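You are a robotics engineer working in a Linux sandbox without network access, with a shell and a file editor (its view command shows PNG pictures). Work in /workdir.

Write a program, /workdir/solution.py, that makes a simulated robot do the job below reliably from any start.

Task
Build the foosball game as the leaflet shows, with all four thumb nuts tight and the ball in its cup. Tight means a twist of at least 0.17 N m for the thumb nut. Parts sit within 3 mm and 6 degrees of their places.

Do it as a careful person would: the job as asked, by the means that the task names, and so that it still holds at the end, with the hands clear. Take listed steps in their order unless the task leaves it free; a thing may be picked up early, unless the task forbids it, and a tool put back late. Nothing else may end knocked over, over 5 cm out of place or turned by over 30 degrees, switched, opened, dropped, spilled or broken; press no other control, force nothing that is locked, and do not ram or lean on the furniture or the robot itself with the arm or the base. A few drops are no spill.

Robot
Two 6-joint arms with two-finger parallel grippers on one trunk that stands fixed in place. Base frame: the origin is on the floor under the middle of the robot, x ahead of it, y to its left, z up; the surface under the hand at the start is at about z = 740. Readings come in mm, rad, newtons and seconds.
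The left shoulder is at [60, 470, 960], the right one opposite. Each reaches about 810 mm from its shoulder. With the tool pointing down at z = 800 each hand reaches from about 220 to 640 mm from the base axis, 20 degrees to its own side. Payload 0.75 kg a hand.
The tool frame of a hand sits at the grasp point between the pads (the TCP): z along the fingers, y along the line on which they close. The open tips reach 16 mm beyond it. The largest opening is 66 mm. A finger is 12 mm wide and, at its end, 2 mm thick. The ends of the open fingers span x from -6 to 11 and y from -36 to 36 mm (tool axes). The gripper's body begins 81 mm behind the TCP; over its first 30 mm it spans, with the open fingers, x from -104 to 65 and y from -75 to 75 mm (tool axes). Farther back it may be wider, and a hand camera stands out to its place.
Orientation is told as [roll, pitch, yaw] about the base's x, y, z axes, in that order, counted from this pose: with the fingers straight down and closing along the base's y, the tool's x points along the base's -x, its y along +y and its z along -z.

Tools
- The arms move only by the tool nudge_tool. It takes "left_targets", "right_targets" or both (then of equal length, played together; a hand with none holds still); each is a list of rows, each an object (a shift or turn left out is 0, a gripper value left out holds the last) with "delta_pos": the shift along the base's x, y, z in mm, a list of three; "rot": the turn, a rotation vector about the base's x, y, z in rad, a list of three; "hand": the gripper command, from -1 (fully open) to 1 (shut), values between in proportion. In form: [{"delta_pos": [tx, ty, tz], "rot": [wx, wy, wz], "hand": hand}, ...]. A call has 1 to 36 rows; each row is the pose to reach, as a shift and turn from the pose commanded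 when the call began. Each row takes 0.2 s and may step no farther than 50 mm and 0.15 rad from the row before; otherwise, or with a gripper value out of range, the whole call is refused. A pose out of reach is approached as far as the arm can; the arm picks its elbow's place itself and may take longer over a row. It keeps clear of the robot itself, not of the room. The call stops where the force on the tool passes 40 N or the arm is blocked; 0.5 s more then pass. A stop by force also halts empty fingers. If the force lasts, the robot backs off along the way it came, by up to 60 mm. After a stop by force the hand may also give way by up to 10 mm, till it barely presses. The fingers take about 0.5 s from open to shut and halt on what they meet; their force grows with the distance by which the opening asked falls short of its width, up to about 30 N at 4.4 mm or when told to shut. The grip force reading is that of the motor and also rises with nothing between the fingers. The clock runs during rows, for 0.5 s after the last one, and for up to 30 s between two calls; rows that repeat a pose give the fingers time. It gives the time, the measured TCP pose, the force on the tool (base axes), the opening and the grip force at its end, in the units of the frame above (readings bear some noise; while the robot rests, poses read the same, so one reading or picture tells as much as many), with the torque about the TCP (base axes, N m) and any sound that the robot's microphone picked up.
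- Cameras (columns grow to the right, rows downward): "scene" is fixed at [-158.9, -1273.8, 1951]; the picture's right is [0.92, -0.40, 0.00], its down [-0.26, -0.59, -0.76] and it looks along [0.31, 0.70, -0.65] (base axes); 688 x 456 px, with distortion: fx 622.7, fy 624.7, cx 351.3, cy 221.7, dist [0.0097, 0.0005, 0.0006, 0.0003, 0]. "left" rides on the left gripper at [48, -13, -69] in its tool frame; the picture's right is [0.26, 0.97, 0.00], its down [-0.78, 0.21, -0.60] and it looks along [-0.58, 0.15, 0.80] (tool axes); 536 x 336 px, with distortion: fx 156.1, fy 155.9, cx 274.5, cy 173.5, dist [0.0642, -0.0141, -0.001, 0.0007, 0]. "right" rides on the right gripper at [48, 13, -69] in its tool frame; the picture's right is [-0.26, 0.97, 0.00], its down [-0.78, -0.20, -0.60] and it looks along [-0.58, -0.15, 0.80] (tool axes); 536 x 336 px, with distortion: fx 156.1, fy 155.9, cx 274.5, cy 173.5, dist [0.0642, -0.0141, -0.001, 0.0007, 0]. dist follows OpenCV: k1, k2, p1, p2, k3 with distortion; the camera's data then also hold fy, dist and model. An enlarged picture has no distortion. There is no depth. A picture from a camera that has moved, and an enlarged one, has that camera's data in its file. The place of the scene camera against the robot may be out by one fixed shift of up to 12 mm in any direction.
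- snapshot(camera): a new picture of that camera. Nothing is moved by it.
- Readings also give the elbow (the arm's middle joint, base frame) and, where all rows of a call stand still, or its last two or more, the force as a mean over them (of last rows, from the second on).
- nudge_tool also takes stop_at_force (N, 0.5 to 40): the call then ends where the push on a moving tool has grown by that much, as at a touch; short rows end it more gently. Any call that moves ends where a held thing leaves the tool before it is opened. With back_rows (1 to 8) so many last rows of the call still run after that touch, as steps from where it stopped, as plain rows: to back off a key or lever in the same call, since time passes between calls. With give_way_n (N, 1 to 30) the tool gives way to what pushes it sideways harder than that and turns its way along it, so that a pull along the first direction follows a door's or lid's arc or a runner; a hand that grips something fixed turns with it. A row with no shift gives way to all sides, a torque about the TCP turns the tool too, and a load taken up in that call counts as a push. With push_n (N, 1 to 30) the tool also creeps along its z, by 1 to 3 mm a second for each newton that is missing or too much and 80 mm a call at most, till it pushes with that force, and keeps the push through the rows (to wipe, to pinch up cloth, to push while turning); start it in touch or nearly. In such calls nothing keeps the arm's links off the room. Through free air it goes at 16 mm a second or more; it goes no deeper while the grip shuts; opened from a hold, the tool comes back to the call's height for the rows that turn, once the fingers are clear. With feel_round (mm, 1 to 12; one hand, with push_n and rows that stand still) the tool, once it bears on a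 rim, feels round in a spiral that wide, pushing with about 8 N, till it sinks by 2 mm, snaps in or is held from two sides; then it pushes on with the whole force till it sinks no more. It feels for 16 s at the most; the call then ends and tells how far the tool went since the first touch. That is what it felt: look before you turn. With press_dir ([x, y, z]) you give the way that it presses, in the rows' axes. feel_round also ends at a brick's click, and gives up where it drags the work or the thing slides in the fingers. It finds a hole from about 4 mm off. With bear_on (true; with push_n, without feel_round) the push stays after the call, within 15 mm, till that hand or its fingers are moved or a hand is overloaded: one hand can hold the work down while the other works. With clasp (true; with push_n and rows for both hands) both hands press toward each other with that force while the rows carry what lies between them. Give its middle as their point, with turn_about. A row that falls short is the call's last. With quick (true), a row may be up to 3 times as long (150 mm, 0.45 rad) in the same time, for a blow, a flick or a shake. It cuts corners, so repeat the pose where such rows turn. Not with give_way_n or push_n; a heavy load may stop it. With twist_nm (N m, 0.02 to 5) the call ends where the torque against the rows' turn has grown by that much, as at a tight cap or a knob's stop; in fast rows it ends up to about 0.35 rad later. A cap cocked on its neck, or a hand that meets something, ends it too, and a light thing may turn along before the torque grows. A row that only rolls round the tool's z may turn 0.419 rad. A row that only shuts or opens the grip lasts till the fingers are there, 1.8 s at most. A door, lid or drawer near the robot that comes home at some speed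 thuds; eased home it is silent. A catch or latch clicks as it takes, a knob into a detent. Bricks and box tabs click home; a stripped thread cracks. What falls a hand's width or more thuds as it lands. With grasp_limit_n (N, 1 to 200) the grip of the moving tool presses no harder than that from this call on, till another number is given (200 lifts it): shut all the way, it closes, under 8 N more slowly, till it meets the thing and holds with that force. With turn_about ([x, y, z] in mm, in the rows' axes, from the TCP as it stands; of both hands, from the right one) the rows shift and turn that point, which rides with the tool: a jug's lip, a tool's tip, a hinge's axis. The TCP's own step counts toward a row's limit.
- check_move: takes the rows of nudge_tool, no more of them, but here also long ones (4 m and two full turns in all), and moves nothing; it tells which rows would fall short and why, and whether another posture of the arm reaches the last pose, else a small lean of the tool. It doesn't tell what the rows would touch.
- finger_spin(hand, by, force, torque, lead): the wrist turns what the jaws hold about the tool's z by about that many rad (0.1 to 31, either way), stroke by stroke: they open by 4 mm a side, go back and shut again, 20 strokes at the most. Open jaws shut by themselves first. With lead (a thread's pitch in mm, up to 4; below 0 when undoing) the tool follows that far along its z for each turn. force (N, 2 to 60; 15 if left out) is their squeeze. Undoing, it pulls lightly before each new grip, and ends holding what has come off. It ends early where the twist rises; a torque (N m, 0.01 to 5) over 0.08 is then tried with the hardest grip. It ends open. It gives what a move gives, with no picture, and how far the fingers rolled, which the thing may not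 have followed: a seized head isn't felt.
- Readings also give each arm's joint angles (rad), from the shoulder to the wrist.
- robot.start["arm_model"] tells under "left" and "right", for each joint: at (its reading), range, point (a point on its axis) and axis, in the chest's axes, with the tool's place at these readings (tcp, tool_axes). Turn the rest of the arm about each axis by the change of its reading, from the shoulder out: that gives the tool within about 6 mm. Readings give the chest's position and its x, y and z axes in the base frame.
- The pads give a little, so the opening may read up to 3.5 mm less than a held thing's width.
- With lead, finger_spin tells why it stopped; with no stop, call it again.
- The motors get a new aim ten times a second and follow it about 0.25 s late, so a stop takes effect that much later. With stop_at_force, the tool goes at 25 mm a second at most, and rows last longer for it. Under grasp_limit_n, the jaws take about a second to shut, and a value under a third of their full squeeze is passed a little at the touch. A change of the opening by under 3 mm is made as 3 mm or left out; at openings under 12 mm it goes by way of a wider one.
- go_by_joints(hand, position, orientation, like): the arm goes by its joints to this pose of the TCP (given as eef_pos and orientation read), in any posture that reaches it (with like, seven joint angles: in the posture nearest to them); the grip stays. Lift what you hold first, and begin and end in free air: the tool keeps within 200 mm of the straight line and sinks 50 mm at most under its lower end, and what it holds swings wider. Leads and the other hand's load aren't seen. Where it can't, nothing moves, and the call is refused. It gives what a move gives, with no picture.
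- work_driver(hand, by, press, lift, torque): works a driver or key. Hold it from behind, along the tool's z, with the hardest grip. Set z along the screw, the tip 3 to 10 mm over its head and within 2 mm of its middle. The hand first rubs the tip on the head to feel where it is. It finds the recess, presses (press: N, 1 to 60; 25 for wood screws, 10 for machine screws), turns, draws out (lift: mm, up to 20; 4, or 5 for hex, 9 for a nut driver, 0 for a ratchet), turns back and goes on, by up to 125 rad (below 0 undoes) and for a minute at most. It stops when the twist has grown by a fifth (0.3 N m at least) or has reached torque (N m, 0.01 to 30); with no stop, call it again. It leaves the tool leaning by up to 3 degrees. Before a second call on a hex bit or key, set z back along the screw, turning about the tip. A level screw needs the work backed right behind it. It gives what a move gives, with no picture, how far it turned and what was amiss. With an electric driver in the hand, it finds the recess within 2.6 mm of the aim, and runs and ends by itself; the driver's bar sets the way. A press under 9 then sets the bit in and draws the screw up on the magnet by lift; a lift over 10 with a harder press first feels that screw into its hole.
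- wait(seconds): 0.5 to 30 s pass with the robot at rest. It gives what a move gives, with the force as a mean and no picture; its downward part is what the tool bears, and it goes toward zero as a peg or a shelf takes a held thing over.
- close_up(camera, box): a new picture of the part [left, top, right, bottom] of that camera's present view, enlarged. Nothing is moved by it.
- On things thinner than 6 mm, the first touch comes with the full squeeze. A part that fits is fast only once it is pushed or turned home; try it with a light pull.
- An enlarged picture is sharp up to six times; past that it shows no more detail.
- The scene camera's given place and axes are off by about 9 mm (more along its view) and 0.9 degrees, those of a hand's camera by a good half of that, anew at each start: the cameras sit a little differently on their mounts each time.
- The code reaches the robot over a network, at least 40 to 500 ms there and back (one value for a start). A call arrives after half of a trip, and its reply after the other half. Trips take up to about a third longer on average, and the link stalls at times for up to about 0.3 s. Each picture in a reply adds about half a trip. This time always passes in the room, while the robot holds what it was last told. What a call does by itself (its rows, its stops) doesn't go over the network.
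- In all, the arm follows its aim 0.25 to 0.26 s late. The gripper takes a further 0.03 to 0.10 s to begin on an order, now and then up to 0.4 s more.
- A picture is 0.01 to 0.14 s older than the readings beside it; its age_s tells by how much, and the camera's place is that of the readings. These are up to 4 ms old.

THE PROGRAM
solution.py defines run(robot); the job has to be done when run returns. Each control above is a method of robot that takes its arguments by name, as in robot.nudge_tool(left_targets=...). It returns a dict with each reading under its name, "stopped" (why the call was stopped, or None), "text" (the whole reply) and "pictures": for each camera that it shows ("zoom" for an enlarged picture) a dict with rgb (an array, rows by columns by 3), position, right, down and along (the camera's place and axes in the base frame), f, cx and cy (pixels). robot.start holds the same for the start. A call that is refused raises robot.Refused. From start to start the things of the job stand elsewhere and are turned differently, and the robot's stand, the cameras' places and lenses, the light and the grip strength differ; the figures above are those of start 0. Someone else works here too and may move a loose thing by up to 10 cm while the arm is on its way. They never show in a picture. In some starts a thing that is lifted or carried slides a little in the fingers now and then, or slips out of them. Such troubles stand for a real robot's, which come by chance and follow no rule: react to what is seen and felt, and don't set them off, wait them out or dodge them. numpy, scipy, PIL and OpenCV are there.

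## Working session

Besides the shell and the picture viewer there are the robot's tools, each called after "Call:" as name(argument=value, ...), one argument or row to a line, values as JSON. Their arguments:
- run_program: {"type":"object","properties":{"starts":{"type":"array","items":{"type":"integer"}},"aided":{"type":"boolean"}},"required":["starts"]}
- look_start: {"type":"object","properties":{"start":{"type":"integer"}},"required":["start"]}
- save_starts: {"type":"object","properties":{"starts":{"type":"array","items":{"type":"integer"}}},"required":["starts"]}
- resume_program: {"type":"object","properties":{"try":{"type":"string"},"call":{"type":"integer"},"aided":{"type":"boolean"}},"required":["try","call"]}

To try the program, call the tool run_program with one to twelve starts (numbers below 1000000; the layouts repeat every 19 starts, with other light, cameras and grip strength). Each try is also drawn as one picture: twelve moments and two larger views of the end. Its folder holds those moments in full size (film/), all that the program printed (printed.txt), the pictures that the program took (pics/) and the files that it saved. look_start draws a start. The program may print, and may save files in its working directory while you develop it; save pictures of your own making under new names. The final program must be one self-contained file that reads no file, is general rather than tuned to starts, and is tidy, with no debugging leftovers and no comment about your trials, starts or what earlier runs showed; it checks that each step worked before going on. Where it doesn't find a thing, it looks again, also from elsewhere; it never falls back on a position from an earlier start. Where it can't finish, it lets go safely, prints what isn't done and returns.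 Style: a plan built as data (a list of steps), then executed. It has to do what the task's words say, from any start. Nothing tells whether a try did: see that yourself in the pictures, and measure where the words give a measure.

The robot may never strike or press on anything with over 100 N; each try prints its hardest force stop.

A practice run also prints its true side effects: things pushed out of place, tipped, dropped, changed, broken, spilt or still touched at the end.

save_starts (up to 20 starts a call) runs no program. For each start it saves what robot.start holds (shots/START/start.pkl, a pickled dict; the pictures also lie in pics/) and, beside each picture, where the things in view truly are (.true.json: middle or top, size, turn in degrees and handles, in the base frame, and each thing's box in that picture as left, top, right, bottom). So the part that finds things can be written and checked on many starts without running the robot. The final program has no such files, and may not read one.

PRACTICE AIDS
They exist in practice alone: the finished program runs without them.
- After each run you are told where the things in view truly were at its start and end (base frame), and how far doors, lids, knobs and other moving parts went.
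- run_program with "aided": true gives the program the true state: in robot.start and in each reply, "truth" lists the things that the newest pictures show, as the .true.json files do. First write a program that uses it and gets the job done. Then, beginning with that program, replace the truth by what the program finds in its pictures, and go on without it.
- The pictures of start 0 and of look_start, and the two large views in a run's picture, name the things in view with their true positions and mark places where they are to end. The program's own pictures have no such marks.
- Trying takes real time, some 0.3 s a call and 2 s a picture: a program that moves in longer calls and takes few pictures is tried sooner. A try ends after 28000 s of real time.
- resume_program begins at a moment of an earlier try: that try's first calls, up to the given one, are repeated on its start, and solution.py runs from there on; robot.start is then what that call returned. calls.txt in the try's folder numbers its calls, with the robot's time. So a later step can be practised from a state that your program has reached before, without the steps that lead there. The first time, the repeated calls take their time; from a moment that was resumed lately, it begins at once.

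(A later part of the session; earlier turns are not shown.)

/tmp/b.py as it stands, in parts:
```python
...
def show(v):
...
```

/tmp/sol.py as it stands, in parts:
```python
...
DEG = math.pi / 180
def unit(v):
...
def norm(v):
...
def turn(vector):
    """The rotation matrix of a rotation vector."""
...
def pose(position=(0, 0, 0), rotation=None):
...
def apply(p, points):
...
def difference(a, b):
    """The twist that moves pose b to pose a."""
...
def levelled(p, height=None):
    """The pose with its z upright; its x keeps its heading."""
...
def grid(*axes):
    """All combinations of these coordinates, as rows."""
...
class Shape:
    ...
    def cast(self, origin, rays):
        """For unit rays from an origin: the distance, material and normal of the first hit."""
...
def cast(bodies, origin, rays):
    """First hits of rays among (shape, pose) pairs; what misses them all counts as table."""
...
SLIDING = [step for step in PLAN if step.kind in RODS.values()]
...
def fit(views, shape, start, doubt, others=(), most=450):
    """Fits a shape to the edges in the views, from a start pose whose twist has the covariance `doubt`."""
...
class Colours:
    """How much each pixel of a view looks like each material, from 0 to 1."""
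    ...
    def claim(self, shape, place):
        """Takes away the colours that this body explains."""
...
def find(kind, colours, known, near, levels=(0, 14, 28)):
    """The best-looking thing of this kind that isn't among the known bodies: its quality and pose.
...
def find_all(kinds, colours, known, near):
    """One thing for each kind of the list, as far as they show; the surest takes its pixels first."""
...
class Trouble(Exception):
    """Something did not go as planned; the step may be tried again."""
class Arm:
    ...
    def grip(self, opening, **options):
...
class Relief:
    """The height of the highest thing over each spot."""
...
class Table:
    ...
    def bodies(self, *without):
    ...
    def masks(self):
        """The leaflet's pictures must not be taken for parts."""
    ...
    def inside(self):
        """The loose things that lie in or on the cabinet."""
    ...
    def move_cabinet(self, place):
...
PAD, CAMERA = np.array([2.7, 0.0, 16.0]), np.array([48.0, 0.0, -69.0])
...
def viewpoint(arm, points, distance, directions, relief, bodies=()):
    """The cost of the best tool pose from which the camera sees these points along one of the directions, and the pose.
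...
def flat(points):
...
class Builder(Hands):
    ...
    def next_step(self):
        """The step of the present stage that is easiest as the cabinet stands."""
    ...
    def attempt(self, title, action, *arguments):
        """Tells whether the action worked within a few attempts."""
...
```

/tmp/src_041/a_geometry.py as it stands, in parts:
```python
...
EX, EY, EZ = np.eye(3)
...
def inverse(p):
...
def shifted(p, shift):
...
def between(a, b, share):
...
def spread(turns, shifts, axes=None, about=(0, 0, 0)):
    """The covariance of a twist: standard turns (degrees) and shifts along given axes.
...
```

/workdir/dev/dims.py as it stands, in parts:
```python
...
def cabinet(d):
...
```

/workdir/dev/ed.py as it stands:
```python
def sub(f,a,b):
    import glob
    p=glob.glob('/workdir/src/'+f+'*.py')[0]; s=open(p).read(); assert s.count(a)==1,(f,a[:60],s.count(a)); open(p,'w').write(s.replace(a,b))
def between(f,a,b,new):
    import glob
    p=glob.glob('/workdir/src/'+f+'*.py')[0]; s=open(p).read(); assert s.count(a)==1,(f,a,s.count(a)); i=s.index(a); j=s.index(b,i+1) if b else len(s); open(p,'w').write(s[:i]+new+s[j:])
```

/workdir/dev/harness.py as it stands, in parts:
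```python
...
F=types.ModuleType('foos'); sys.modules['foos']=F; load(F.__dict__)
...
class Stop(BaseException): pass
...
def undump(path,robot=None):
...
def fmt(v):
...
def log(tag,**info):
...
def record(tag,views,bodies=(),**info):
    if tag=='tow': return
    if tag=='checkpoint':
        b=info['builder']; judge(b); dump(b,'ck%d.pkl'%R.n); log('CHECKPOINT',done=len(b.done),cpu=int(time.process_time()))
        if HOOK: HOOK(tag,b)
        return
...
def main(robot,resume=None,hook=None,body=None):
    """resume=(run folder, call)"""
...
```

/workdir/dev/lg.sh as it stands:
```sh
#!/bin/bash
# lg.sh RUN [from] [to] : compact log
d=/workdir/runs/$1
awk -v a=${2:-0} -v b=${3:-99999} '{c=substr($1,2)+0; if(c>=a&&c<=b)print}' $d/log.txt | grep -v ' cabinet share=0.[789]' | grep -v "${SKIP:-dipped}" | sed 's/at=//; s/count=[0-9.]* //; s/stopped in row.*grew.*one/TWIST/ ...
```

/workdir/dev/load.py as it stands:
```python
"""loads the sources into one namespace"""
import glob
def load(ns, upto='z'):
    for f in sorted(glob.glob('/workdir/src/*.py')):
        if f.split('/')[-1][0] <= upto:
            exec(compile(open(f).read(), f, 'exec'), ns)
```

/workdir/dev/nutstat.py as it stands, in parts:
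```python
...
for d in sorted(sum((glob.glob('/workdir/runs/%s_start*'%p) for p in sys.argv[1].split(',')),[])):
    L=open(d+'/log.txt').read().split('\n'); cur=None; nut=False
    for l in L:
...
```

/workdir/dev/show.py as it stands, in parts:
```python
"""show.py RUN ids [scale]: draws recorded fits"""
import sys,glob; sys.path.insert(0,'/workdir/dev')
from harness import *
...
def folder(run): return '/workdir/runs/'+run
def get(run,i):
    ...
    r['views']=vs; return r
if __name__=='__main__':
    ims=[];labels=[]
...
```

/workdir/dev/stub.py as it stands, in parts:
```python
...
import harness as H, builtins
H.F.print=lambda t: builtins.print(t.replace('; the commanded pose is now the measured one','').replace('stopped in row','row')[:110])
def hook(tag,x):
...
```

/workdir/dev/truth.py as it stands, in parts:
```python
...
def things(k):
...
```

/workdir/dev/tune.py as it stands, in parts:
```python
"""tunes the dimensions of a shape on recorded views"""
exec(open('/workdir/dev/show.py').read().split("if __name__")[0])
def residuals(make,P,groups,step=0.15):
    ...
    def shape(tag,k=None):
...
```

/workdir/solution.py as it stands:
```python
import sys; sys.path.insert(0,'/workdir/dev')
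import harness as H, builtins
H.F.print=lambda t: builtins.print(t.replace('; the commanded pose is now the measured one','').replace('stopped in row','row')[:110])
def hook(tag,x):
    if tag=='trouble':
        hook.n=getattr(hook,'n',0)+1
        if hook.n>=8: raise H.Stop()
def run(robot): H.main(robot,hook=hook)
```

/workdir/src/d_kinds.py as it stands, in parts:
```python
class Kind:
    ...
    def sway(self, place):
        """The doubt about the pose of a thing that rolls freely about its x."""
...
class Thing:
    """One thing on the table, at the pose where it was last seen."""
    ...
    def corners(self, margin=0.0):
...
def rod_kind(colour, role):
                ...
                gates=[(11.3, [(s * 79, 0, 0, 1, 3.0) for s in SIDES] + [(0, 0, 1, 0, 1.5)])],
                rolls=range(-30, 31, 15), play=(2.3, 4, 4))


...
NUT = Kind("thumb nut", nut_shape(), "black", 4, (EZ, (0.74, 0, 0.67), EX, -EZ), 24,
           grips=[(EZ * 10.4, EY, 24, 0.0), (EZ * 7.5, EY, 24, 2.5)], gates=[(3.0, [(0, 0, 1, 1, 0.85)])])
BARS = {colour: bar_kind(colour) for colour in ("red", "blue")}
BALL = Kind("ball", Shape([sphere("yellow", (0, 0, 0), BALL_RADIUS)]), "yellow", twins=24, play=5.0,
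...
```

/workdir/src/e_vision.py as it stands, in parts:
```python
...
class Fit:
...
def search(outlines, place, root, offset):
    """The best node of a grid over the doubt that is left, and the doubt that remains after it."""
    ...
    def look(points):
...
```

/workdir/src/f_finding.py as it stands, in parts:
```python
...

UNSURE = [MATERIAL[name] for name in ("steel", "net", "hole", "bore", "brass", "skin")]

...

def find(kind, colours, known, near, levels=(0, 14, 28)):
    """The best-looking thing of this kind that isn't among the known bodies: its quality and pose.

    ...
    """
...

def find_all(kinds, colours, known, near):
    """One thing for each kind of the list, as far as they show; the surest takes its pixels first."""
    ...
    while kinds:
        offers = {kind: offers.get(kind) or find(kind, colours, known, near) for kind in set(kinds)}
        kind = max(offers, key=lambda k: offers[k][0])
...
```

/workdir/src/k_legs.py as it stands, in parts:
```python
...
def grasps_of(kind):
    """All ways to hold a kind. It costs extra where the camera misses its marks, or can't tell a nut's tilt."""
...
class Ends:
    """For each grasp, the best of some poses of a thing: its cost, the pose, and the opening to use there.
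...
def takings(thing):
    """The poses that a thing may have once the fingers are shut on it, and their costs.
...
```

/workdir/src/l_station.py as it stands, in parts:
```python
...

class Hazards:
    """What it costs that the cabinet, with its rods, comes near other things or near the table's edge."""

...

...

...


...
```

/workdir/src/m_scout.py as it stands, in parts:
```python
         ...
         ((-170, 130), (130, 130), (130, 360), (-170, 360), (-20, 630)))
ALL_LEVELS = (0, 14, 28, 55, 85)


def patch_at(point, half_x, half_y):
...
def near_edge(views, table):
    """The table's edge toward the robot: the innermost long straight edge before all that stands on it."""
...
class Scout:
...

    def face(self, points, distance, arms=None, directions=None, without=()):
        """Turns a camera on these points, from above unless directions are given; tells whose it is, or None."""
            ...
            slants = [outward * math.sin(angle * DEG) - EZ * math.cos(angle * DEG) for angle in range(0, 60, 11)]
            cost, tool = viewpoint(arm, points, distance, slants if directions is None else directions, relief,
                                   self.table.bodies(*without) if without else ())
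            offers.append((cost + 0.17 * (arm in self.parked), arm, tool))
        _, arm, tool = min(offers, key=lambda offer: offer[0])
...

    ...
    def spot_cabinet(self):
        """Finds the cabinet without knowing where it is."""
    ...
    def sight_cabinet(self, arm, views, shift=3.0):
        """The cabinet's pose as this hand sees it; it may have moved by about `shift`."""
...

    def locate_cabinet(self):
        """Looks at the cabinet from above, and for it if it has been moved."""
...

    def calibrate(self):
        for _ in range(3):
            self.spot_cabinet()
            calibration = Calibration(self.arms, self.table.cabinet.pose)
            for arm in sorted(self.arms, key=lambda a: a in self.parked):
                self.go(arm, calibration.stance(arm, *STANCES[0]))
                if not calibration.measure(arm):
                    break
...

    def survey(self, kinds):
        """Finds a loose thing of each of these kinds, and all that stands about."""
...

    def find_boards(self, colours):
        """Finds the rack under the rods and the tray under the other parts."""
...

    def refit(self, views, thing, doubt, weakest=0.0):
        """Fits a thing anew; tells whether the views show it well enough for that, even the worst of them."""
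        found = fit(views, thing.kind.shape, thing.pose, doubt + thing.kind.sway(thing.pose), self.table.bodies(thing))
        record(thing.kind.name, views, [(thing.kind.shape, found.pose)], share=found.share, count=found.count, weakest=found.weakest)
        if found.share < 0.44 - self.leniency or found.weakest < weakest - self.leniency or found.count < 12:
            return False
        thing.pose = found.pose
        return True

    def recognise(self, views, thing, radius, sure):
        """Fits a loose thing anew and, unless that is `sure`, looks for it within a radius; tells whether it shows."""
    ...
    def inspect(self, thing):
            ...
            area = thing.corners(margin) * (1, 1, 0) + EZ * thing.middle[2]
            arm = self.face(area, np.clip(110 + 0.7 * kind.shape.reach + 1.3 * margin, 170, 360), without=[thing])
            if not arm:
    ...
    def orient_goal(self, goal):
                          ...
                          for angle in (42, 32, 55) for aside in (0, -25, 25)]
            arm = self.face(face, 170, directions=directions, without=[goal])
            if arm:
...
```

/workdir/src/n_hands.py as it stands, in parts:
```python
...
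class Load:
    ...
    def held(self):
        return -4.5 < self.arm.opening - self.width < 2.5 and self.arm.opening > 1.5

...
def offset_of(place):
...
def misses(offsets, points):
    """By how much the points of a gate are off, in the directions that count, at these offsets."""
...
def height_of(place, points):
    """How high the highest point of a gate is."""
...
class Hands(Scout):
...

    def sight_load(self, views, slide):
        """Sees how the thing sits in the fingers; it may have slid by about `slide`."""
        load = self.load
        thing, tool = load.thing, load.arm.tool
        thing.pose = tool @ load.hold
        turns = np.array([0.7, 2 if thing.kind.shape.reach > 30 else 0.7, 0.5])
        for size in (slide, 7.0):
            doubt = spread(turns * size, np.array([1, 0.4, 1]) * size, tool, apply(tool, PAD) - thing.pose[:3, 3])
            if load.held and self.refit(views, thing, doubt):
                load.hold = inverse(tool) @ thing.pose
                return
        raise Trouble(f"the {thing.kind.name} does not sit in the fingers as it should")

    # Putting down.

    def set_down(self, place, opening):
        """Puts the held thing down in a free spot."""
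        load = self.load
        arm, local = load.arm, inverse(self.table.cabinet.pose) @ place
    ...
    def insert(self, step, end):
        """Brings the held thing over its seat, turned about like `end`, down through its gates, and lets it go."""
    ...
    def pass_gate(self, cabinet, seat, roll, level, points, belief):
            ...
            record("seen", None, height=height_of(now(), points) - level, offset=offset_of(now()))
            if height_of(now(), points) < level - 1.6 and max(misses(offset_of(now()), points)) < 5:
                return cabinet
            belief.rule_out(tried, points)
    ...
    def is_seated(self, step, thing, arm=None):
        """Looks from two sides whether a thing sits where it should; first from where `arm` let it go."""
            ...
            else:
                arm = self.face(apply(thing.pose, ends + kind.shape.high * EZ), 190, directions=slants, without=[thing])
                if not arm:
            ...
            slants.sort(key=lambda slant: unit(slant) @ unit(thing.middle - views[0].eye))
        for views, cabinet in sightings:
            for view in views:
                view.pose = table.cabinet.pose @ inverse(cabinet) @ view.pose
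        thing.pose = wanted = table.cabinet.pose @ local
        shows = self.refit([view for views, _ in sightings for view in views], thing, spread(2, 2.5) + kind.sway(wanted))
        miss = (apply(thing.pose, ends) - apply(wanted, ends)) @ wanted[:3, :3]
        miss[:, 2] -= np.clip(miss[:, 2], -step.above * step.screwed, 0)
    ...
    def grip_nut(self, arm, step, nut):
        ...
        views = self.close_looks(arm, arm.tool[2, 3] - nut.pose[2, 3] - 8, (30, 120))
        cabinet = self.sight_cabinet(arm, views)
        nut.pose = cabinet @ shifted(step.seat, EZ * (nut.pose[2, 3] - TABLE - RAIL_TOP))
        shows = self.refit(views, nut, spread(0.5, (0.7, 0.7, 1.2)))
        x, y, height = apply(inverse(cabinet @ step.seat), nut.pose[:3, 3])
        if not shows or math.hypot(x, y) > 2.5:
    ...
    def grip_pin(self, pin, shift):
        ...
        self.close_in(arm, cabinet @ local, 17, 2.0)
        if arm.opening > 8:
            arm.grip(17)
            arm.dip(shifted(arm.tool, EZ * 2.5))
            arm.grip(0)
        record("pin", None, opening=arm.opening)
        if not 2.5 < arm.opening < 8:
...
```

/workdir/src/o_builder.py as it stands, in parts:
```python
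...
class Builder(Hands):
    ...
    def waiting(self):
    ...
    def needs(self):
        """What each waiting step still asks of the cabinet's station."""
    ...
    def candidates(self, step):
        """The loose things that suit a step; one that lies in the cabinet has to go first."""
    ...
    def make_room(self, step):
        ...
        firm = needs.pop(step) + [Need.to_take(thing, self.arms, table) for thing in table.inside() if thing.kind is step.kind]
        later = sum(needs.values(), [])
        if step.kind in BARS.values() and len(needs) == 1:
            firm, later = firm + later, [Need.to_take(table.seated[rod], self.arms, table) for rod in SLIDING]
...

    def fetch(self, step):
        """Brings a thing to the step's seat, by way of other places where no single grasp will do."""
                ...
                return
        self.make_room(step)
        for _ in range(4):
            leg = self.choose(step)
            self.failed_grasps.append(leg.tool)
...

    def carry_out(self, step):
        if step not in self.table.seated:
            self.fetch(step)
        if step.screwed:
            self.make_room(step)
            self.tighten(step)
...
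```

```bash
cd /workdir && rm -rf /tmp/src_042 && cp -r src /tmp/src_042 && cat > /tmp/e.py <<'E'
import sys; sys.path.insert(0,'/workdir/dev')
from ed import *
# views anchored to the cabinet
between('m_','    def locate_cabinet(self):','    def calibrate','''    def anchored(self, views, cabinet):
        """The views that show the cabinet at this pose, moved so that they show it where the table has it."""
        for view in views:
            view.pose = self.table.cabinet.pose @ inverse(cabinet) @ view.pose
        return views

    def locate_cabinet(self):
        """Looks at the cabinet from above, and for it if it has been moved; gives the views."""
        for shift in (8.0, 15.0):
            arm = self.face(self.table.cabinet.corners(), 290)
            try:
                if arm:
                    views = [arm.look(self.table.cabinet.corners(15))]
                    return self.anchored(views, self.sight_cabinet(arm, views, shift))
            except Trouble:
                pass
            self.spot_cabinet()
        raise Trouble("the cabinet is not to be seen")

''')
sub('n_','''        for views, cabinet in sightings:
            for view in views:
                view.pose = table.cabinet.pose @ inverse(cabinet) @ view.pose
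        thing.pose = wanted = table.cabinet.pose @ local
        shows = self.refit([view for views, _ in sightings for view in views], thing, spread(2, 2.5) + kind.sway(wanted))
''','''        views = [view for sighting in sightings for view in self.anchored(*sighting)]
        thing.pose = wanted = table.cabinet.pose @ local
        shows = self.refit(views, thing, spread(2, 2.5) + kind.sway(wanted) + spread(0, EX * 4 * (step in SLIDING), wanted))
''')
sub('n_','''        cabinet = self.sight_cabinet(arm, views)
        for view in views:
            view.pose = table.cabinet.pose @ inverse(cabinet) @ view.pose
        rod.pose''','''        views = self.anchored(views, self.sight_cabinet(arm, views))
        rod.pose''')
sub('c_','play=(2.3, 4, 4)','play=(13, 4, 4)')
# pin
sub('n_','''        if arm.opening > 8:
            arm.grip(17)
            arm.dip(shifted(arm.tool, EZ * 2.5))
            arm.grip(0)
''','''        for _ in range(3):
            if arm.opening > 8:
                arm.grip(17)
                arm.dip(shifted(arm.tool, EZ * 2.5))
                arm.grip(0)
''')
E
python3 /tmp/e.py; grep -n "def spread" -A14 src/a_geometry.py; grep -n "def may_show" -A8 src/e_vision.py; sed -n '85,121p' src/e_vision.py
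```

```text
122:def spread(turns, shifts, axes=None, about=(0, 0, 0)):
123-    """The covariance of a twist: standard turns (degrees) and shifts along given axes.
124-
125-    The turns are about the point that lies at the offset `about` from the pose's origin.
126-    """
127-    axes = np.eye(3) if axes is None else axes[:3, :3]
128-    w = (axes * np.broadcast_to(turns, 3) * DEG).T
129-    v = (axes * np.broadcast_to(shifts, 3)).T
130-    modes = np.block([[w, np.cross(about, w)], [np.zeros((3, 3)), v]])
131-    return modes.T @ modes
52:    def may_show(self, points, reach):
53-        """Whether anything within some reach of these points is in the picture."""
54-        pixels, depth = self.project(points)
55-        return self.shows(pixels, -1.5 * reach * self.f / np.maximum(depth, 1.0)[..., None])
56-
57-    def sample(self, pixels):
58-        pixels = np.asarray(pixels, np.float32)
59-        return cv2.remap(self.image, pixels[..., 0], pixels[..., 1], cv2.INTER_LINEAR, borderMode=cv2.BORDER_REPLICATE)
60-
        toward = unit(sight - (kind == SIDE)[:, None] * tangent * (sight * tangent).sum(1, keepdims=True))
        u = unit(np.cross(toward, [0.36, 0.48, 0.8]))
        outward = np.where((kind == RING)[:, None], first[:, :1] * u + first[:, 1:2] * np.cross(toward, u),
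                           np.cross(first, toward))
        sine = np.clip(radius / np.maximum((sight * toward).sum(1, keepdims=True), 1e-6), 0, 1)
        seen = np.where(curved[:, None], point + radius * (outward * np.sqrt(1 - sine ** 2) + toward * sine), seen)
        tangent[kind == RING] = np.cross(toward, outward)[kind == RING]
        sharp = np.where(curved[:, None], seen, point)

        pixel, depth = view.project(apply(place, seen))
        step = view.project(apply(place, seen + tangent * SAMPLE_STEP))[0] - pixel
        length = np.linalg.norm(step, axis=1)
        keep = (curved | facing_first | facing_second) & (depth > 20) & view.shows(pixel) & (length > 0.08)
        spacing = max(3.0, length[keep].sum() / (2.5 * most))
        keep &= number % np.ceil(spacing / np.maximum(length, 0.08)).astype(int) == 0
        seen, sharp, pixel, depth, kind = seen[keep], apply(place, sharp[keep]), pixel[keep], depth[keep], kind[keep]
        normal = unit(step[keep]) @ np.array([[0.0, 1.0], [-1.0, 0.0]])
        width = radius[keep, 0] * view.f / depth

        count = len(seen)
        base = view.project(sharp)[0]
        aside = normal * np.where(curved[keep], 1.5 + 0.12 * width, 1.5)[:, None]
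        rays = view.rays(np.vstack([base, base - aside, base + aside]))
        bodies = [(shape, place)] + list(others) + view.blockers()
        distance, material, facing, owner = (v.reshape((3, count) + v.shape[1:]) for v in cast(bodies, view.eye, rays))
        own = np.linalg.norm(sharp - view.eye, axis=1)
        slack = np.where(curved[keep], 0.8 + 0.6 * radius[keep, 0], 0.6)
        hidden = ((owner[1:] != 0) & (distance[1:] < own - 4)).any(0)
        change = LOOKS[material[2]] - LOOKS[material[1]]
        contrast = np.linalg.norm(change, axis=1)
        crease = ((facing[1] * facing[2]).sum(1) < 0.8) & (width < 4)
        stepped = np.abs(np.minimum(distance[1], 1e4) - np.minimum(distance[2], 1e4)) > 12
        keep = (distance[0] > own - slack) & ~hidden & ((contrast > 0.3) | crease | stepped | (kind == LINE))

        self.points, self.normal, self.width = seen[keep], normal[keep], width[keep]
        self.leeway = np.hypot(1.2, 0.25 * view.f / depth[keep])
        bore = (material[1:, keep] == MATERIAL["bore"]).any(0)Traceback (most recent call last):
  File "/tmp/e.py", line 38, in <module>
    sub('c_','play=(2.3, 4, 4)','play=(13, 4, 4)')
    ~~~^^^^^^^^^^^^^^^^^^^^^^^^^^^^^^^^^^^^^^^^^^^
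  File "/workdir/dev/ed.py", line 3, in sub
    p=glob.glob('/workdir/src/'+f+'*.py')[0]; s=open(p).read(); assert s.count(a)==1,(f,a[:60],s.count(a)); open(p,'w').write(s.replace(a,b))
                                                                       ^^^^^^^^^^^^^
AssertionError: ('c_', 'play=(2.3, 4, 4)', 0)
```

```bash
cd /workdir && cat > /tmp/e.py <<'E'
import sys; sys.path.insert(0,'/workdir/dev')
from ed import *
sub('n_',' + spread(0, EX * 4 * (step in SLIDING), wanted))',')')
sub('d_','play=(2.3, 4, 4)','play=(5, 4, 4)')
sub('n_','''        if arm.opening > 8:
            arm.grip(17)
            arm.dip(shifted(arm.tool, EZ * 2.5))
            arm.grip(0)
''','''        for _ in range(3):
            if arm.opening > 8:
                arm.grip(17)
                arm.dip(shifted(arm.tool, EZ * 2.5))
                arm.grip(0)
''')
E
python3 /tmp/e.py
cat > /tmp/t.py <<'E'
import sys; sys.argv=['x']; exec(open('/workdir/dev/show.py').read().split("if __name__")[0])
import re
# overhead views (single view records of the cabinet right after a trouble, or creep views)
for run in ['042_start11','042_start13','042_start1','042_start29','042_start3','042_start27','042_start5']:
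    L=open(folder(run)+'/log.txt').read().split('\n'); ck=None; after=False
    for l in L:
        if 'CHECKPOINT' in l: ck=l.split()[0][1:]; tr=last
        if 'TRUTH' in l: last=l
        if ' trouble ' in l: after=True; continue
        m=re.search(r'#(\d+) cabinet',l)
        if m and after and ck:
            r=get(run,int(m.group(1)))
            if len(r['views'])!=1: continue
            after=False
            b=undump(f'{folder(run)}/ck{ck}.pkl'); T=b.table; cab=r['bodies'][0][1]; T.move_cabinet(levelled(cab,TABLE)); v=r['views']
            v[0].pose=T.cabinet.pose@inverse(cab)@v[0].pose; out=[]
            for step,t in T.seated.items():
                if step.screwed: continue
                d=spread(0.2,(5.5,0.4,0.4),t.pose)+t.kind.sway(t.pose) if step in SLIDING else spread(1,1.5)
                f=fit(v,t.kind.shape,t.pose,d,T.bodies(t))
                ends=np.outer((-1,1),EX*min(t.kind.shape.high[0],80)); miss=(apply(f.pose,ends)-apply(t.pose,ends))@t.pose[:3,:3]
                out.append('%s %.2f/%d %s'%(t.kind.name[:3]+t.kind.name[-7:-4],f.share,f.count,np.abs(miss).max(0).round().astype(int).tolist()))
            print(run[9:],m.group(1),' | '.join(out).replace(', ',','))
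E
OMP_NUM_THREADS=1 python3 /tmp/t.py
```

```text
11 68 goa 0.86/74 [1,1,1]
11 159 goa 0.92/36 [1,1,0] | goa 0.83/62 [1,1,2] | redard 0.63/120 [1,1,0] | redper 0.68/78 [0,0,0] | bluper 0.64/51 [1,0,0] | bluard 0.69/94 [0,0,0]
11 185 goa 0.84/103 [0,1,2] | goa 0.83/54 [1,0,1] | redard 0.74/142 [0,1,0] | redper 0.70/77 [0,1,1] | bluper 0.72/69 [3,0,0] | bluard 0.72/108 [2,1,0] | rai 0.84/68 [0,1,0]
11 189 goa 0.83/81 [0,0,3] | goa 0.82/70 [1,0,3] | redard 0.63/62 [1,1,0] | redper 0.63/58 [6,0,0] | bluper 0.60/64 [8,0,0] | bluard 0.74/78 [7,0,0] | rai 0.76/87 [0,1,1]
11 336 goa 0.86/48 [1,2,2] | goa 0.94/80 [0,1,2] | redard 0.72/115 [1,1,0] | redper 0.65/58 [7,0,0] | bluper 0.66/71 [9,0,0] | bluard 0.77/86 [11,0,0] | rai 0.16/94 [0,6,2] | rai 0.81/114 [1,2,2]
11 410 goa 0.87/83 [0,1,2] | goa 0.70/58 [1,1,1] | redard 0.70/134 [1,1,0] | redper 0.67/80 [7,0,0] | bluper 0.58/64 [9,0,0] | bluard 0.29/117 [5,1,0] | rai 0.90/110 [0,9,7] | rai 0.71/232 [0,0,1] | redore 0.84/113 [0,0,1]
11 434 goa 0.81/84 [0,1,2] | goa 0.64/47 [1,1,0] | redard 0.70/147 [1,1,0] | redper 0.69/84 [7,0,0] | bluper 0.57/62 [9,0,0] | bluard 0.29/118 [4,1,0] | rai 0.87/87 [0,9,7] | rai 0.75/237 [0,0,1] | redore 0.85/111 [0,0,1]
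13 41 
13 43 
13 269 goa 0.86/92 [1,1,3] | goa 0.76/33 [1,2,0] | redper 0.77/93 [1,0,0] | redard 0.70/93 [1,0,0] | bluard 0.73/108 [0,0,0] | bluper 0.69/70 [1,1,0] | rai 0.84/97 [0,1,0] | rai 0.76/119 [0,2,2]
13 277 goa 0.87/96 [1,1,3] | goa 0.81/39 [1,2,0] | redper 0.75/90 [1,0,0] | redard 0.70/98 [1,0,0] | bluard 0.72/111 [0,0,0] | bluper 0.69/74 [1,0,0] | rai 0.79/92 [0,1,1] | rai 0.75/121 [0,2,2]
13 345 goa 0.88/97 [1,1,3] | goa 0.77/35 [1,1,1] | redper 0.74/95 [1,0,0] | redard 0.71/100 [1,0,0] | bluard 0.72/112 [0,0,0] | bluper 0.73/69 [0,1,0] | rai 0.82/92 [0,1,1] | rai 0.75/116 [0,1,2]
13 364 goa 0.88/94 [1,1,3] | goa 0.79/34 [1,1,1] | redper 0.72/94 [1,0,0] | redard 0.72/99 [1,0,0] | bluard 0.72/114 [0,0,0] | bluper 0.70/71 [0,1,0] | rai 0.81/87 [0,1,1] | rai 0.75/118 [0,1,2]
13 383 goa 0.86/98 [1,1,2] | goa 0.76/36 [1,1,1] | redper 0.72/95 [1,0,0] | redard 0.72/99 [1,0,0] | bluard 0.74/112 [1,0,0] | bluper 0.73/69 [0,0,0] | rai 0.81/89 [0,1,1] | rai 0.74/118 [0,1,2]
1 121 goa 0.88/93 [0,2,2] | goa 0.83/80 [1,2,1] | redper 0.66/64 [0,1,0] | redard 0.68/103 [0,0,0]
1 280 goa 0.75/37 [0,0,2] | goa 0.84/99 [1,0,3] | redper 0.60/84 [0,0,0] | redard 0.65/103 [0,0,0] | bluard 0.63/114 [0,0,0] | bluper 0.59/79 [0,1,0] | rai 0.71/128 [1,1,2] | rai 0.69/117 [0,1,3]
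1 327 goa 0.81/27 [1,3,1] | goa 0.84/83 [1,2,2] | redper 0.66/74 [1,1,0] | redard 0.54/70 [0,1,0] | bluard 0.65/103 [1,1,0] | bluper 0.60/83 [0,1,1] | rai 0.76/140 [0,1,2] | rai 0.65/101 [0,1,3]
29 100 goa 0.79/56 [1,3,1] | goa 0.89/78 [0,1,3]
29 134 goa 0.87/90 [0,1,2] | goa 0.85/45 [1,1,2] | redper 0.71/84 [1,0,0]
29 177 goa 0.88/93 [0,1,2] | goa 0.87/46 [1,1,2] | redper 0.73/80 [1,0,0] | redard 0.68/88 [0,1,0] | bluard 0.72/117 [0,0,0]
3 114 goa 0.86/28 [0,1,1] | goa 0.90/90 [0,1,2] | redper 0.76/92 [0,0,0]
27 104 goa 0.87/86 [1,1,2] | goa 0.77/35 [1,1,1] | redper 0.68/78 [1,0,0]
27 146 goa 0.72/54 [1,2,1] | goa 0.84/51 [0,2,4] | redper 0.67/53 [1,0,0] | redard 0.72/129 [1,0,1] | bluard 0.67/121 [1,0,0]
5 85 goa 0.90/76 [1,1,3]
```

```bash
cd /workdir && cat > /tmp/e.py <<'E'
import sys; sys.path.insert(0,'/workdir/dev')
from ed import *
# face with explicit blockers
sub('m_','def face(self, points, distance, arms=None, directions=None, without=()):','def face(self, points, distance, arms=None, directions=None, blockers=()):')
sub('m_','''            cost, tool = viewpoint(arm, points, distance, slants if directions is None else directions, relief,
                                   self.table.bodies(*without) if without else ())
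''','''            cost, tool = viewpoint(arm, points, distance, slants if directions is None else directions, relief, blockers)
''')
sub('m_','170, 360), without=[thing])','170, 360), blockers=table.bodies(thing))')
sub('m_','directions=directions, without=[goal])','directions=directions, blockers=self.table.bodies(goal))')
sub('n_','directions=slants, without=[thing])','directions=slants, blockers=table.bodies(thing))')
# survey
sub('m_','ALL_LEVELS = (0, 14, 28, 55, 85)\n','''NOOKS = ([((s * 75, t * 105, 8), (70, 12)) for s in SIDES for t in SIDES] + [((s * 175, 0, 8), (18, 85)) for s in SIDES]
         + [((s * 65, 0, PITCH_LEVEL + 8), (60, 60)) for s in SIDES])
''')
sub('f_','def find(kind, colours, known, near, levels=(0, 14, 28)):','def find(kind, colours, known, near, levels=LOW_LEVELS):')
sub('f_','def find_all(kinds, colours, known, near):','def find_all(kinds, colours, known, near, levels):')
sub('f_','find(kind, colours, known, near) for','find(kind, colours, known, near, levels) for')
sub('f_','UNSURE = [','LOW_LEVELS, ALL_LEVELS = (0, 14, 28), (0, 14, 28, 55, 85)\nUNSURE = [')
between('m_','    def survey(self, kinds):','    def find_boards','''    def scan(self, tiles):
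        """Views of the table on both sides of the cabinet, and wide ones from near it."""
        views, wide = [], []
        for arm in sorted(self.arms, key=lambda a: a in self.parked):
            for x, y in tiles:
                area = patch_at(self.table.cabinet.pose[:3, 3] + (x, arm.sign * y, 5), 260, 140)
                if self.face(area, 430, [arm]):
                    views.append(arm.look(area))
                    record("tile", views[-1])
                    if y < 200:
                        wide.append(arm.look())
        return views, wide

    def scan_nooks(self):
        """Views of the places in and round the cabinet that its walls hide from most sides."""
        cabinet, views = self.table.cabinet, []
        slants = [turn(EZ * heading * DEG) @ (lean, 0, -1) for lean in (0.25, 0.7) for heading in range(0, 360, 45)]
        for middle, (x, y) in sorted(NOOKS, key=lambda nook: apply(cabinet.pose, nook[0])[1]):
            area = apply(cabinet.pose, middle + grid((-x, 0, x), (-y, 0, y), [0]))
            slants.sort(key=lambda slant: slant @ (area.mean(0) - cabinet.middle))
            arm = self.face(area, 260, directions=slants[:12], blockers=self.table.bodies())
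            if arm:
                views.append(arm.look(patch_at(area.mean(0), 120, 120)))
                record("nook", views[-1])
        return views, []

    def survey(self, kinds):
        """Finds a loose thing of each of these kinds, and all that stands about."""
        table, views, wide, missing, found = self.table, [], [], list(kinds), []
        centre = table.cabinet.pose[:3, 3]
        for tiles, levels in ((TILES[0], LOW_LEVELS), (TILES[1], LOW_LEVELS), (None, ALL_LEVELS)):
            more, wider = self.scan(tiles) if tiles else self.scan_nooks()
            views, wide = views + more, wide + wider
            if not table.fixtures:
                quality, place = find(LEAFLET, [Colours(view) for view in wide], [table.cabinet.body], (centre + EX * 300, 330))
                record("found", None, kind=LEAFLET.name, quality=quality, pose=place)
                table.fixtures = [Thing(LEAFLET, place)] if quality > 0.35 else []
            colours = [Colours(view, table.masks()) for view in views]
            for c, thing in itertools.product(colours, table.assembly + found):
                c.claim(*thing.body)
            for thing in find_all(missing, colours, table.bodies(*table.loose) + [t.body for t in found], (centre, 700), levels):
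                found.append(thing)
                missing.remove(thing.kind)
            table.loose = list(found)
            if not missing:
                break
        if not any(thing.kind in (RACK, TRAY) for thing in table.fixtures):
            self.find_boards(colours)
            table.edge = near_edge(wide, table)

''')
# refit gives the share
between('m_','    def refit(','    def recognise','''    def refit(self, views, thing, doubt, weakest=0.0):
        """Fits a thing anew; gives the share of its edges that show, or 0 if the views or the worst of them show too few."""
        found = fit(views, thing.kind.shape, thing.pose, doubt + thing.kind.sway(thing.pose), self.table.bodies(thing))
        record(thing.kind.name, views, [(thing.kind.shape, found.pose)], share=found.share, count=found.count, weakest=found.weakest)
        if found.share < 0.44 - self.leniency or found.weakest < weakest - self.leniency or found.count < 12:
            return 0.0
        thing.pose = found.pose
        return found.share

''')
between('n_','    def sight_load(','    # Putting down','''    def sight_load(self, views, slide):
        """Sees how the thing sits in the fingers; it has likely slid by about `slide`, but may have gone farther."""
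        load = self.load
        thing, tool, best = load.thing, load.arm.tool, 0.0
        before, turns = tool @ load.hold, np.array([0.7, 2 if thing.kind.shape.reach > 30 else 0.7, 0.5])
        for size in (slide, 7.0) * load.held:
            thing.pose = before
            doubt = spread(turns * size, np.array([1, 0.4, 1]) * size, tool, apply(tool, PAD) - before[:3, 3])
            share = self.refit(views, thing, doubt)
            if share > best + 0.08:
                best, load.hold = share, inverse(tool) @ thing.pose
            if best > 0.62:
                break
        thing.pose = tool @ load.hold
        if not best:
            raise Trouble(f"the {thing.kind.name} does not sit in the fingers as it should")

''')
sub('n_','return -4.5 < self.arm.opening - self.width < 2.5 and self.arm.opening > 1.5','return bool(-4.5 < self.arm.opening - self.width < 2.5 and self.arm.opening > 1.5)')
sub('n_','''            if height_of(now(), points) < level - 1.6 and max(misses(offset_of(now()), points)) < 5:
''','''            if height_of(now(), points) < level - 1.6 and max(misses(offset_of(now()), points)) < (1.7 if load.thing.kind is NUT else 5):
''')
# berth
sub('l_','class Hazards:','''class Berth:
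    """What it costs that the cabinet leaves a hand too little room round a loose thing."""

    def __init__(self, thing):
        self.points = flat(thing.corners())

    def cost(self, centres, yaws):
        local = (self.points - centres[:, None]) * np.exp(-1j * yaws)[:, None]
        gaps = np.hypot(np.maximum(np.abs(local.real) - 150, 0), np.maximum(np.abs(local.imag) - 85, 0))
        return np.interp(gaps.min(1), (0, 110), (12, 0))


def hemmed_in(thing, arms, table):
    """Whether the cabinet keeps the hands from a thing that lies beside it."""
    costs = [min(Ends(arm, grasps_of(thing.kind), *takings(thing), relief).cost.min() for arm in arms)
             for relief in (table.relief(thing), table.relief(thing, *table.assembly))]
    return thing not in table.inside() and costs[0] > costs[1] + 4


class Hazards:''')
sub('o_','''        later = sum(needs.values(), [])
''','''        later, things = sum(needs.values(), []), self.candidates(step) * (step not in table.seated)
        if all(hemmed_in(thing, self.arms, table) for thing in things):
            firm += [Berth(thing) for thing in things[:1]]
''')
# review
sub('o_','''    def fetch(self, step):''','''    def review(self):
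        """Looks where the rods have crept to, and whether all that nothing holds down is still in its seat."""
        table, views = self.table, self.locate_cabinet()
        for step in [step for step in self.done if not step.screwed]:
            thing, sliding = table.seated[step], step in SLIDING
            doubt = spread(0.2, (5.5, 0.4, 0.4), thing.pose) + thing.kind.sway(thing.pose) if sliding else spread(1, 1.5)
            found = fit(views, thing.kind.shape, thing.pose, doubt, table.bodies(thing))
            shows = found.share > 0.42 and (sliding or norm((found.pose - thing.pose)[:2, 3]) < 4.5)
            record("reviewed", None, kind=thing.kind, share=found.share, count=found.count, shows=shows)
            if shows and sliding:
                thing.pose = found.pose
            over = Relief([table.seated[other].body for other in table.seated if other.stage > step.stage])
            if shows or found.count < 15 or over.gap(apply(thing.pose, thing.kind.skin)) < 0 or self.tries[step] > ATTEMPTS:
                continue
            self.done.remove(step)
            table.loose.append(table.seated.pop(step))
            if not self.is_seated(step, thing):
                raise Trouble(f"the {thing.kind.name} has left its seat")
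            self.done.append(step)

    def fetch(self, step):''')
sub('o_','''        self.make_room(step)
        for _ in range(4):''','''        self.make_room(step)
        self.review()
        for _ in range(4):''')
sub('o_','''    def carry_out(self, step):
''','''    def carry_out(self, step):
        """Does a step, unless one of an earlier stage has come undone and has to go first."""
        if step.stage > self.waiting[0].stage:
            return
''')
E
python3 /tmp/e.py; grep -n "ALL_LEVELS\|LOW_LEVELS" src/*.py | cut -c1-120; python3 -m pyflakes --version; cat dev/build.py
```

```text
src/f_finding.py:113:LOW_LEVELS, ALL_LEVELS = (0, 14, 28), (0, 14, 28, 55, 85)
src/f_finding.py:185:def find(kind, colours, known, near, levels=LOW_LEVELS):
src/m_scout.py:173:        for tiles, levels in ((TILES[0], LOW_LEVELS), (TILES[1], LOW_LEVELS), (None, ALL_LEVELS)):
src/m_scout.py:222:            quality, place = max((quality + 0.03, place), find(kind, colours, known, (thing.middle, r
"""builds the self-contained solution from src"""
import glob,re,ast,sys
text=''.join(open(f).read() for f in sorted(glob.glob('/workdir/src/*.py')))
lines=[l for l in text.split('\n') if not l.strip().startswith('record(')]
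text='\n'.join(lines)
tree=ast.parse(text)
assert 'record(' not in text
# unused names
names={}
for n in ast.walk(tree):
    if isinstance(n,ast.Name) and isinstance(n.ctx,ast.Load): names[n.id]=1
    if isinstance(n,ast.Attribute) and isinstance(n.ctx,ast.Load): names[n.attr]=1
for n in ast.walk(tree):
    if isinstance(n,(ast.FunctionDef,ast.ClassDef)) and n.name not in names and not n.name.startswith('__') and n.name!='run': print('unused def',n.name)
    if isinstance(n,ast.Attribute) and isinstance(n.ctx,ast.Store) and n.attr not in names: print('unused attr',n.attr)
    if isinstance(n,(ast.Import,ast.ImportFrom)):
        for a in n.names:
            if (a.asname or a.name) not in names: print('unused import',a.name)
    if isinstance(n,ast.FunctionDef):
        loads={x.id for x in ast.walk(n) if isinstance(x,ast.Name) and isinstance(x.ctx,ast.Load)}
        st={x.id for x in ast.walk(n) if isinstance(x,ast.Name) and isinstance(x.ctx,ast.Store)}|{a.arg for a in n.args.args}
        for v in st-loads-{'_','self','cls'}: print('unused local',n.name,v)
for n in tree.body:
    if isinstance(n,ast.Assign):
        for x in ast.walk(n):
            if isinstance(x,ast.Name) and isinstance(x.ctx,ast.Store) and x.id not in names: print('unused const',x.id)
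print(len(lines),'lines, longest',max(map(len,lines)))
open(sys.argv[1] if len(sys.argv)>1 else '/workdir/solution.py','w').write(text)
python3.13: No module named pyflakes
```

```bash
cd /workdir && cat > /tmp/e.py <<'E'
import sys; sys.path.insert(0,'/workdir/dev')
from ed import *
between('o_','    def build(self):','\n\ndef run(','''    def finish(self):
        for step in SLIDING:
            if not self.attempt(step.title, self.centre, step):
                print(f"not done: centring the {step.title}")
        self.attempt("checking the game", self.review)

    def build(self):
        going = self.attempt("looking round", self.prepare)
        while going and self.waiting:
            record("checkpoint", None, builder=self)
            step = self.next_step()
            going = self.attempt(step.title, self.carry_out, step)
            if not self.waiting:
                record("checkpoint", None, builder=self)
                self.finish()
        self.attempt("clearing the hands", self.withdraw)
''')
E
python3 /tmp/e.py; python3 dev/build.py /tmp/sol.py; ls runs/042_start13/ck*
cat > /tmp/t.py <<'E'
import sys; sys.argv=['x']; exec(open('/workdir/dev/show.py').read().split("if __name__")[0])
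r=get('042_start13',264); p=get('042_start13',262); sh,pl=r['bodies'][0]
b=undump(folder('042_start13')+'/ck940.pkl'); arm=b.arms[1]
tool=r['views'][0].pose@inverse(arm.mount); tool0=p['views'][0].pose@inverse(arm.mount); before=tool@inverse(tool0)@p['bodies'][0][1]
for size in (0.8,7):
    d=spread(np.array([.7,.7,.5])*size,np.array([1,.4,1])*size,tool,apply(tool,PAD)-before[:3,3])
    f=fit(r['views'],sh,before,d,b.table.bodies()); print(size,round(f.share,2),fmt(f.pose),difference(f.pose,before))
# nook views reachable?
import time
for run,ck in (('042_start13',1209),):
    import glob; ck=max(int(x.split('ck')[-1][:-4]) for x in glob.glob(folder(run)+'/ck*')); b=undump(folder(run)+'/ck%d.pkl'%ck); cabinet=b.table.cabinet; print(ck,fmt(cabinet.pose))
    slants=[turn(EZ*h*DEG)@(lean,0,-1) for lean in (0.25,0.7) for h in range(0,360,45)]
    for middle,(x,y) in NOOKS:
        area=apply(cabinet.pose,middle+grid((-x,0,x),(-y,0,y),[0])); slants.sort(key=lambda s:s@(area.mean(0)-cabinet.middle)); t=time.time()
        for dist,S in ((260,slants[:12]),(260,slants[::-1]),(330,slants[::-1])):
            o=[viewpoint(a,area,dist,S,b.table.relief(),b.table.bodies()) for a in b.arms]; c,tl=min(o,key=lambda x:x[0])
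            if tl is not None:
                eye=apply(tl,CAMERA); hid=(cast(b.table.bodies(),eye,unit(area-eye))[0]<np.linalg.norm(area-eye,axis=1)-25).mean()
            print(middle if S is not None and dist==260 else '','%.2f'%c,'' if tl is None else 'hid %.2f'%hid,end=' | ')
        print(area.mean(0).round())
E
OMP_NUM_THREADS=1 python3 /tmp/t.py
```

```text
unused const PARTS
2887 lines, longest 141
runs/042_start13/ck1195.pkl
runs/042_start13/ck343.pkl
runs/042_start13/ck398.pkl
runs/042_start13/ck439.pkl
runs/042_start13/ck479.pkl
runs/042_start13/ck522.pkl
runs/042_start13/ck581.pkl
runs/042_start13/ck62.pkl
runs/042_start13/ck622.pkl
runs/042_start13/ck668.pkl
runs/042_start13/ck815.pkl
runs/042_start13/ck940.pkl
0.8 0.5 (468.2,-76.2,841.6|59 t0) [ 0.    0.   -0.    0.31  0.01  0.47]
7 0.7 (467.5,-78.0,841.8|59 t12) [-0.19  0.1   0.   -0.4  -1.75  0.69]
1195 (369.0,-32.4,740.0|-77 t0)
(-75, -105, 8) 0.10 hid 0.00 | (-75, -105, 8) 0.55 hid 0.11 |  0.20 hid 0.11 | [250.  17. 748.]
(-75, 105, 8) 0.03 hid 0.00 | (-75, 105, 8) 0.40 hid 0.33 |  0.40 hid 0.22 | [455.  64. 748.]
(75, -105, 8) 0.03 hid 0.00 | (75, -105, 8) 1.00 hid 0.00 |  1.07 hid 0.22 | [ 283. -129.  748.]
(75, 105, 8) 0.70 hid 0.33 | (75, 105, 8) 0.42 hid 0.00 |  0.41 hid 0.33 | [488. -82. 748.]
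(-175, 0, 8) 0.43 hid 0.11 | (-175, 0, 8) 1.13 hid 0.11 |  1.13 hid 0.11 | [330. 138. 748.]
(175, 0, 8) 0.35 hid 0.11 | (175, 0, 8) 1.14 hid 0.11 |  1.14 hid 0.11 | [ 408. -203.  748.]
(-65, 0, 36.0) 0.30 hid 0.00 | (-65, 0, 36.0) 0.74 hid 0.00 |  0.50 hid 0.00 | [355.  31. 776.]
(65, 0, 36.0) 0.41 hid 0.00 | (65, 0, 36.0) 0.33 hid 0.22 |  0.60 hid 0.00 | [383. -96. 776.]
```

```bash
cd /workdir && cat > /tmp/e.py <<'E'
import sys; sys.path.insert(0,'/workdir/dev')
from ed import *
sub('d_','''(EZ * 7.5, EY, 24, 2.5)], gates=[(3.0, [(0, 0, 1, 1, 0.85)])])''','''(EZ * 7.5, EY, 24, 2.5)],
           gates=[(3.0, [(0, 0, 1, 1, 0.85)] + [(5 * s, 5 * t, 0, 0, 2) for s in SIDES for t in SIDES])])''')
E
python3 /tmp/e.py; cat > dev/res.sh <<'E'
#!/bin/bash
# res.sh RUN CALL [max troubles]: solution.py resumes from a checkpoint
cat > /workdir/solution.py <<X
import sys; sys.path.insert(0,'/workdir/dev')
import harness as H, builtins
H.F.print=lambda t: builtins.print(t.replace('; the commanded pose is now the measured one','').replace('stopped in row','row')[:110])
def hook(tag,x):
    if tag=='trouble':
        hook.n=getattr(hook,'n',0)+1
        if hook.n>=${3:-6}: raise H.Stop()
    if tag=='checkpoint' and len(x.done)>=${4:-99}: raise H.Stop()
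def run(robot): H.main(robot,resume=('$1',$2),hook=hook)
X
E
chmod +x dev/res.sh; dev/res.sh 042_start13 1195 5 12
```

```text
(no output)
```

Call:
resume_program(
  try="042_start13",
  call=1195,
  aided=true,
)

```text
start 13: the program ran to its end; ended at 2925 s after 351 calls; force stops 0; side effects: none; picture: runs/043_start13/film.png
truly, at the start (base frame, mm): foosball cabinet middle [466.0, -43.0, 791.0], turned -172.0 degrees; red keeper rod middle [403.0, 372.0, 787.0], turned -77.0 degrees; blue forward rod middle [460.0, 331.0, 787.0], turned 103.0 degrees; red forward rod middle [427.0, 269.0, 787.0], turned -77.0 degrees; blue keeper rod middle [484.0, 228.0, 787.0], turned 103.0 degrees; side rail middle [481.0, -279.0, 762.0], turned -3.0 degrees; goal middle [454.0, -375.0, 773.0], turned -93.0 degrees; red score bar middle [516.0, -411.0, 760.0], turned -3.0 degrees; side rail middle [479.0, -323.0, 762.0], turned -3.0 degrees; goal middle [460.0, -434.0, 773.0], turned 2.0 degrees; blue score bar middle [562.0, -414.0, 760.0], turned -3.0 degrees; yellow ball middle [408.0, -499.0, 749.0], turned 95.0 degrees; thumb nut middle [348.0, -372.0, 756.0], turned -93.0 degrees; thumb nut middle [342.0, -469.0, 756.0], turned -58.0 degrees; thumb nut middle [393.0, -374.0, 756.0], turned -93.0 degrees; thumb nut middle [406.0, -441.0, 756.0], turned 77.0 degrees
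truly, at the end (base frame, mm): foosball cabinet middle [355.0, -37.0, 791.0], turned -78.0 degrees; red keeper rod middle [326.0, 62.0, 803.0], turned -78.0 degrees; blue forward rod middle [384.0, 2.0, 803.0], turned 102.0 degrees; red forward rod middle [356.0, -75.0, 803.0], turned -78.0 degrees; blue keeper rod middle [414.0, -134.0, 803.0], turned 102.0 degrees; side rail middle [445.0, -18.0, 828.0], turned 102.0 degrees; goal middle [337.0, 113.0, 789.0], turned 102.0 degrees; red score bar middle [517.0, -412.0, 760.0], turned -2.0 degrees; side rail middle [292.0, -50.0, 828.0], turned 102.0 degrees; goal middle [400.0, -183.0, 789.0], turned -78.0 degrees; blue score bar middle [563.0, -414.0, 760.0], turned -2.0 degrees; yellow ball middle [408.0, -499.0, 749.0], turned 95.0 degrees; thumb nut middle [306.0, -119.0, 842.0], turned 69.0 degrees; thumb nut middle [455.0, 64.0, 748.0], turned -137.0 degrees; thumb nut middle [277.0, 17.0, 842.0], turned -79.0 degrees; thumb nut middle [460.0, -87.0, 842.0], turned -152.0 degrees
nut at the red end, plain side: no hand can bring a thumb nut to its seat
nut at the red end, plain side: no hand can bring a thumb nut to its seat
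nut at the red end, plain side: no hand can bring a thumb nut to its seat
nut at the red end, plain side: no hand can bring a thumb nut to its seat
nut at the red end, plain side: no hand can bring a thumb nut to its seat
stopped
off: red keeper rod [2, 3, 0] t9; red forward rod [2, 4, 0] t9; blue forward rod [3, -1, 0] t9; blue keeper rod [2, 0, 0] t9
done 11
calls 1546 t 2923 cpu 209
```

```bash
cd /workdir; SKIP='dipped\|hauled\|tile' W=130 dev/lg.sh 043_start13 0 1270 | head -50; ids=$(grep -o "#[0-9]* nook" runs/043_start13/log.txt | head -8 | tr -d '#a-z ' | tr '\n' ','); python3 dev/show.py 043_start13 ${ids%,} 0.7
```

```text
c1196 t0 TRUTH off=red keeper rod [2, 3, 0] t9; red forward rod [2, 4, 0] t9; blue forward rod [3, -1, 0] t9; blue keeper rod [2, 
c1196 t0 CHECKPOINT done=11 cpu=1
c1217 t2085 found red score bar q=0.81 pose=(519.1,-408.2,747.4|89 t3)
c1217 t2085 found ball q=0.80 pose=(409.2,-496.2,748.7|-7 t0)
c1217 t2085 found blue score bar q=0.80 pose=(565.3,-410.0,748.4|89 t4)
c1244 t2151 #18 nook 
c1246 t2157 #19 nook 
c1248 t2161 #20 nook 
c1250 t2164 #21 nook 
c1252 t2168 #22 nook 
c1254 t2174 #23 nook 
c1257 t2184 #24 nook 
c1259 t2190 #25 nook 
c1259 t2190 series total=14.88 series=[]
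c1261 t2213 reviewed goal s=0.90 shows=True
c1261 t2213 reviewed goal s=0.92 shows=True
c1261 t2213 reviewed red keeper rod s=0.79 shows=True
c1261 t2213 reviewed red forward rod s=0.79 shows=True
c1261 t2213 reviewed blue forward rod s=0.73 shows=True
c1261 t2213 reviewed blue keeper rod s=0.74 shows=True
c1261 t2213 reviewed rail s=0.86 shows=True
c1261 t2213 reviewed rail s=0.84 shows=True
c1261 t2213 trouble text=no hand can bring a thumb nut to its seat
```

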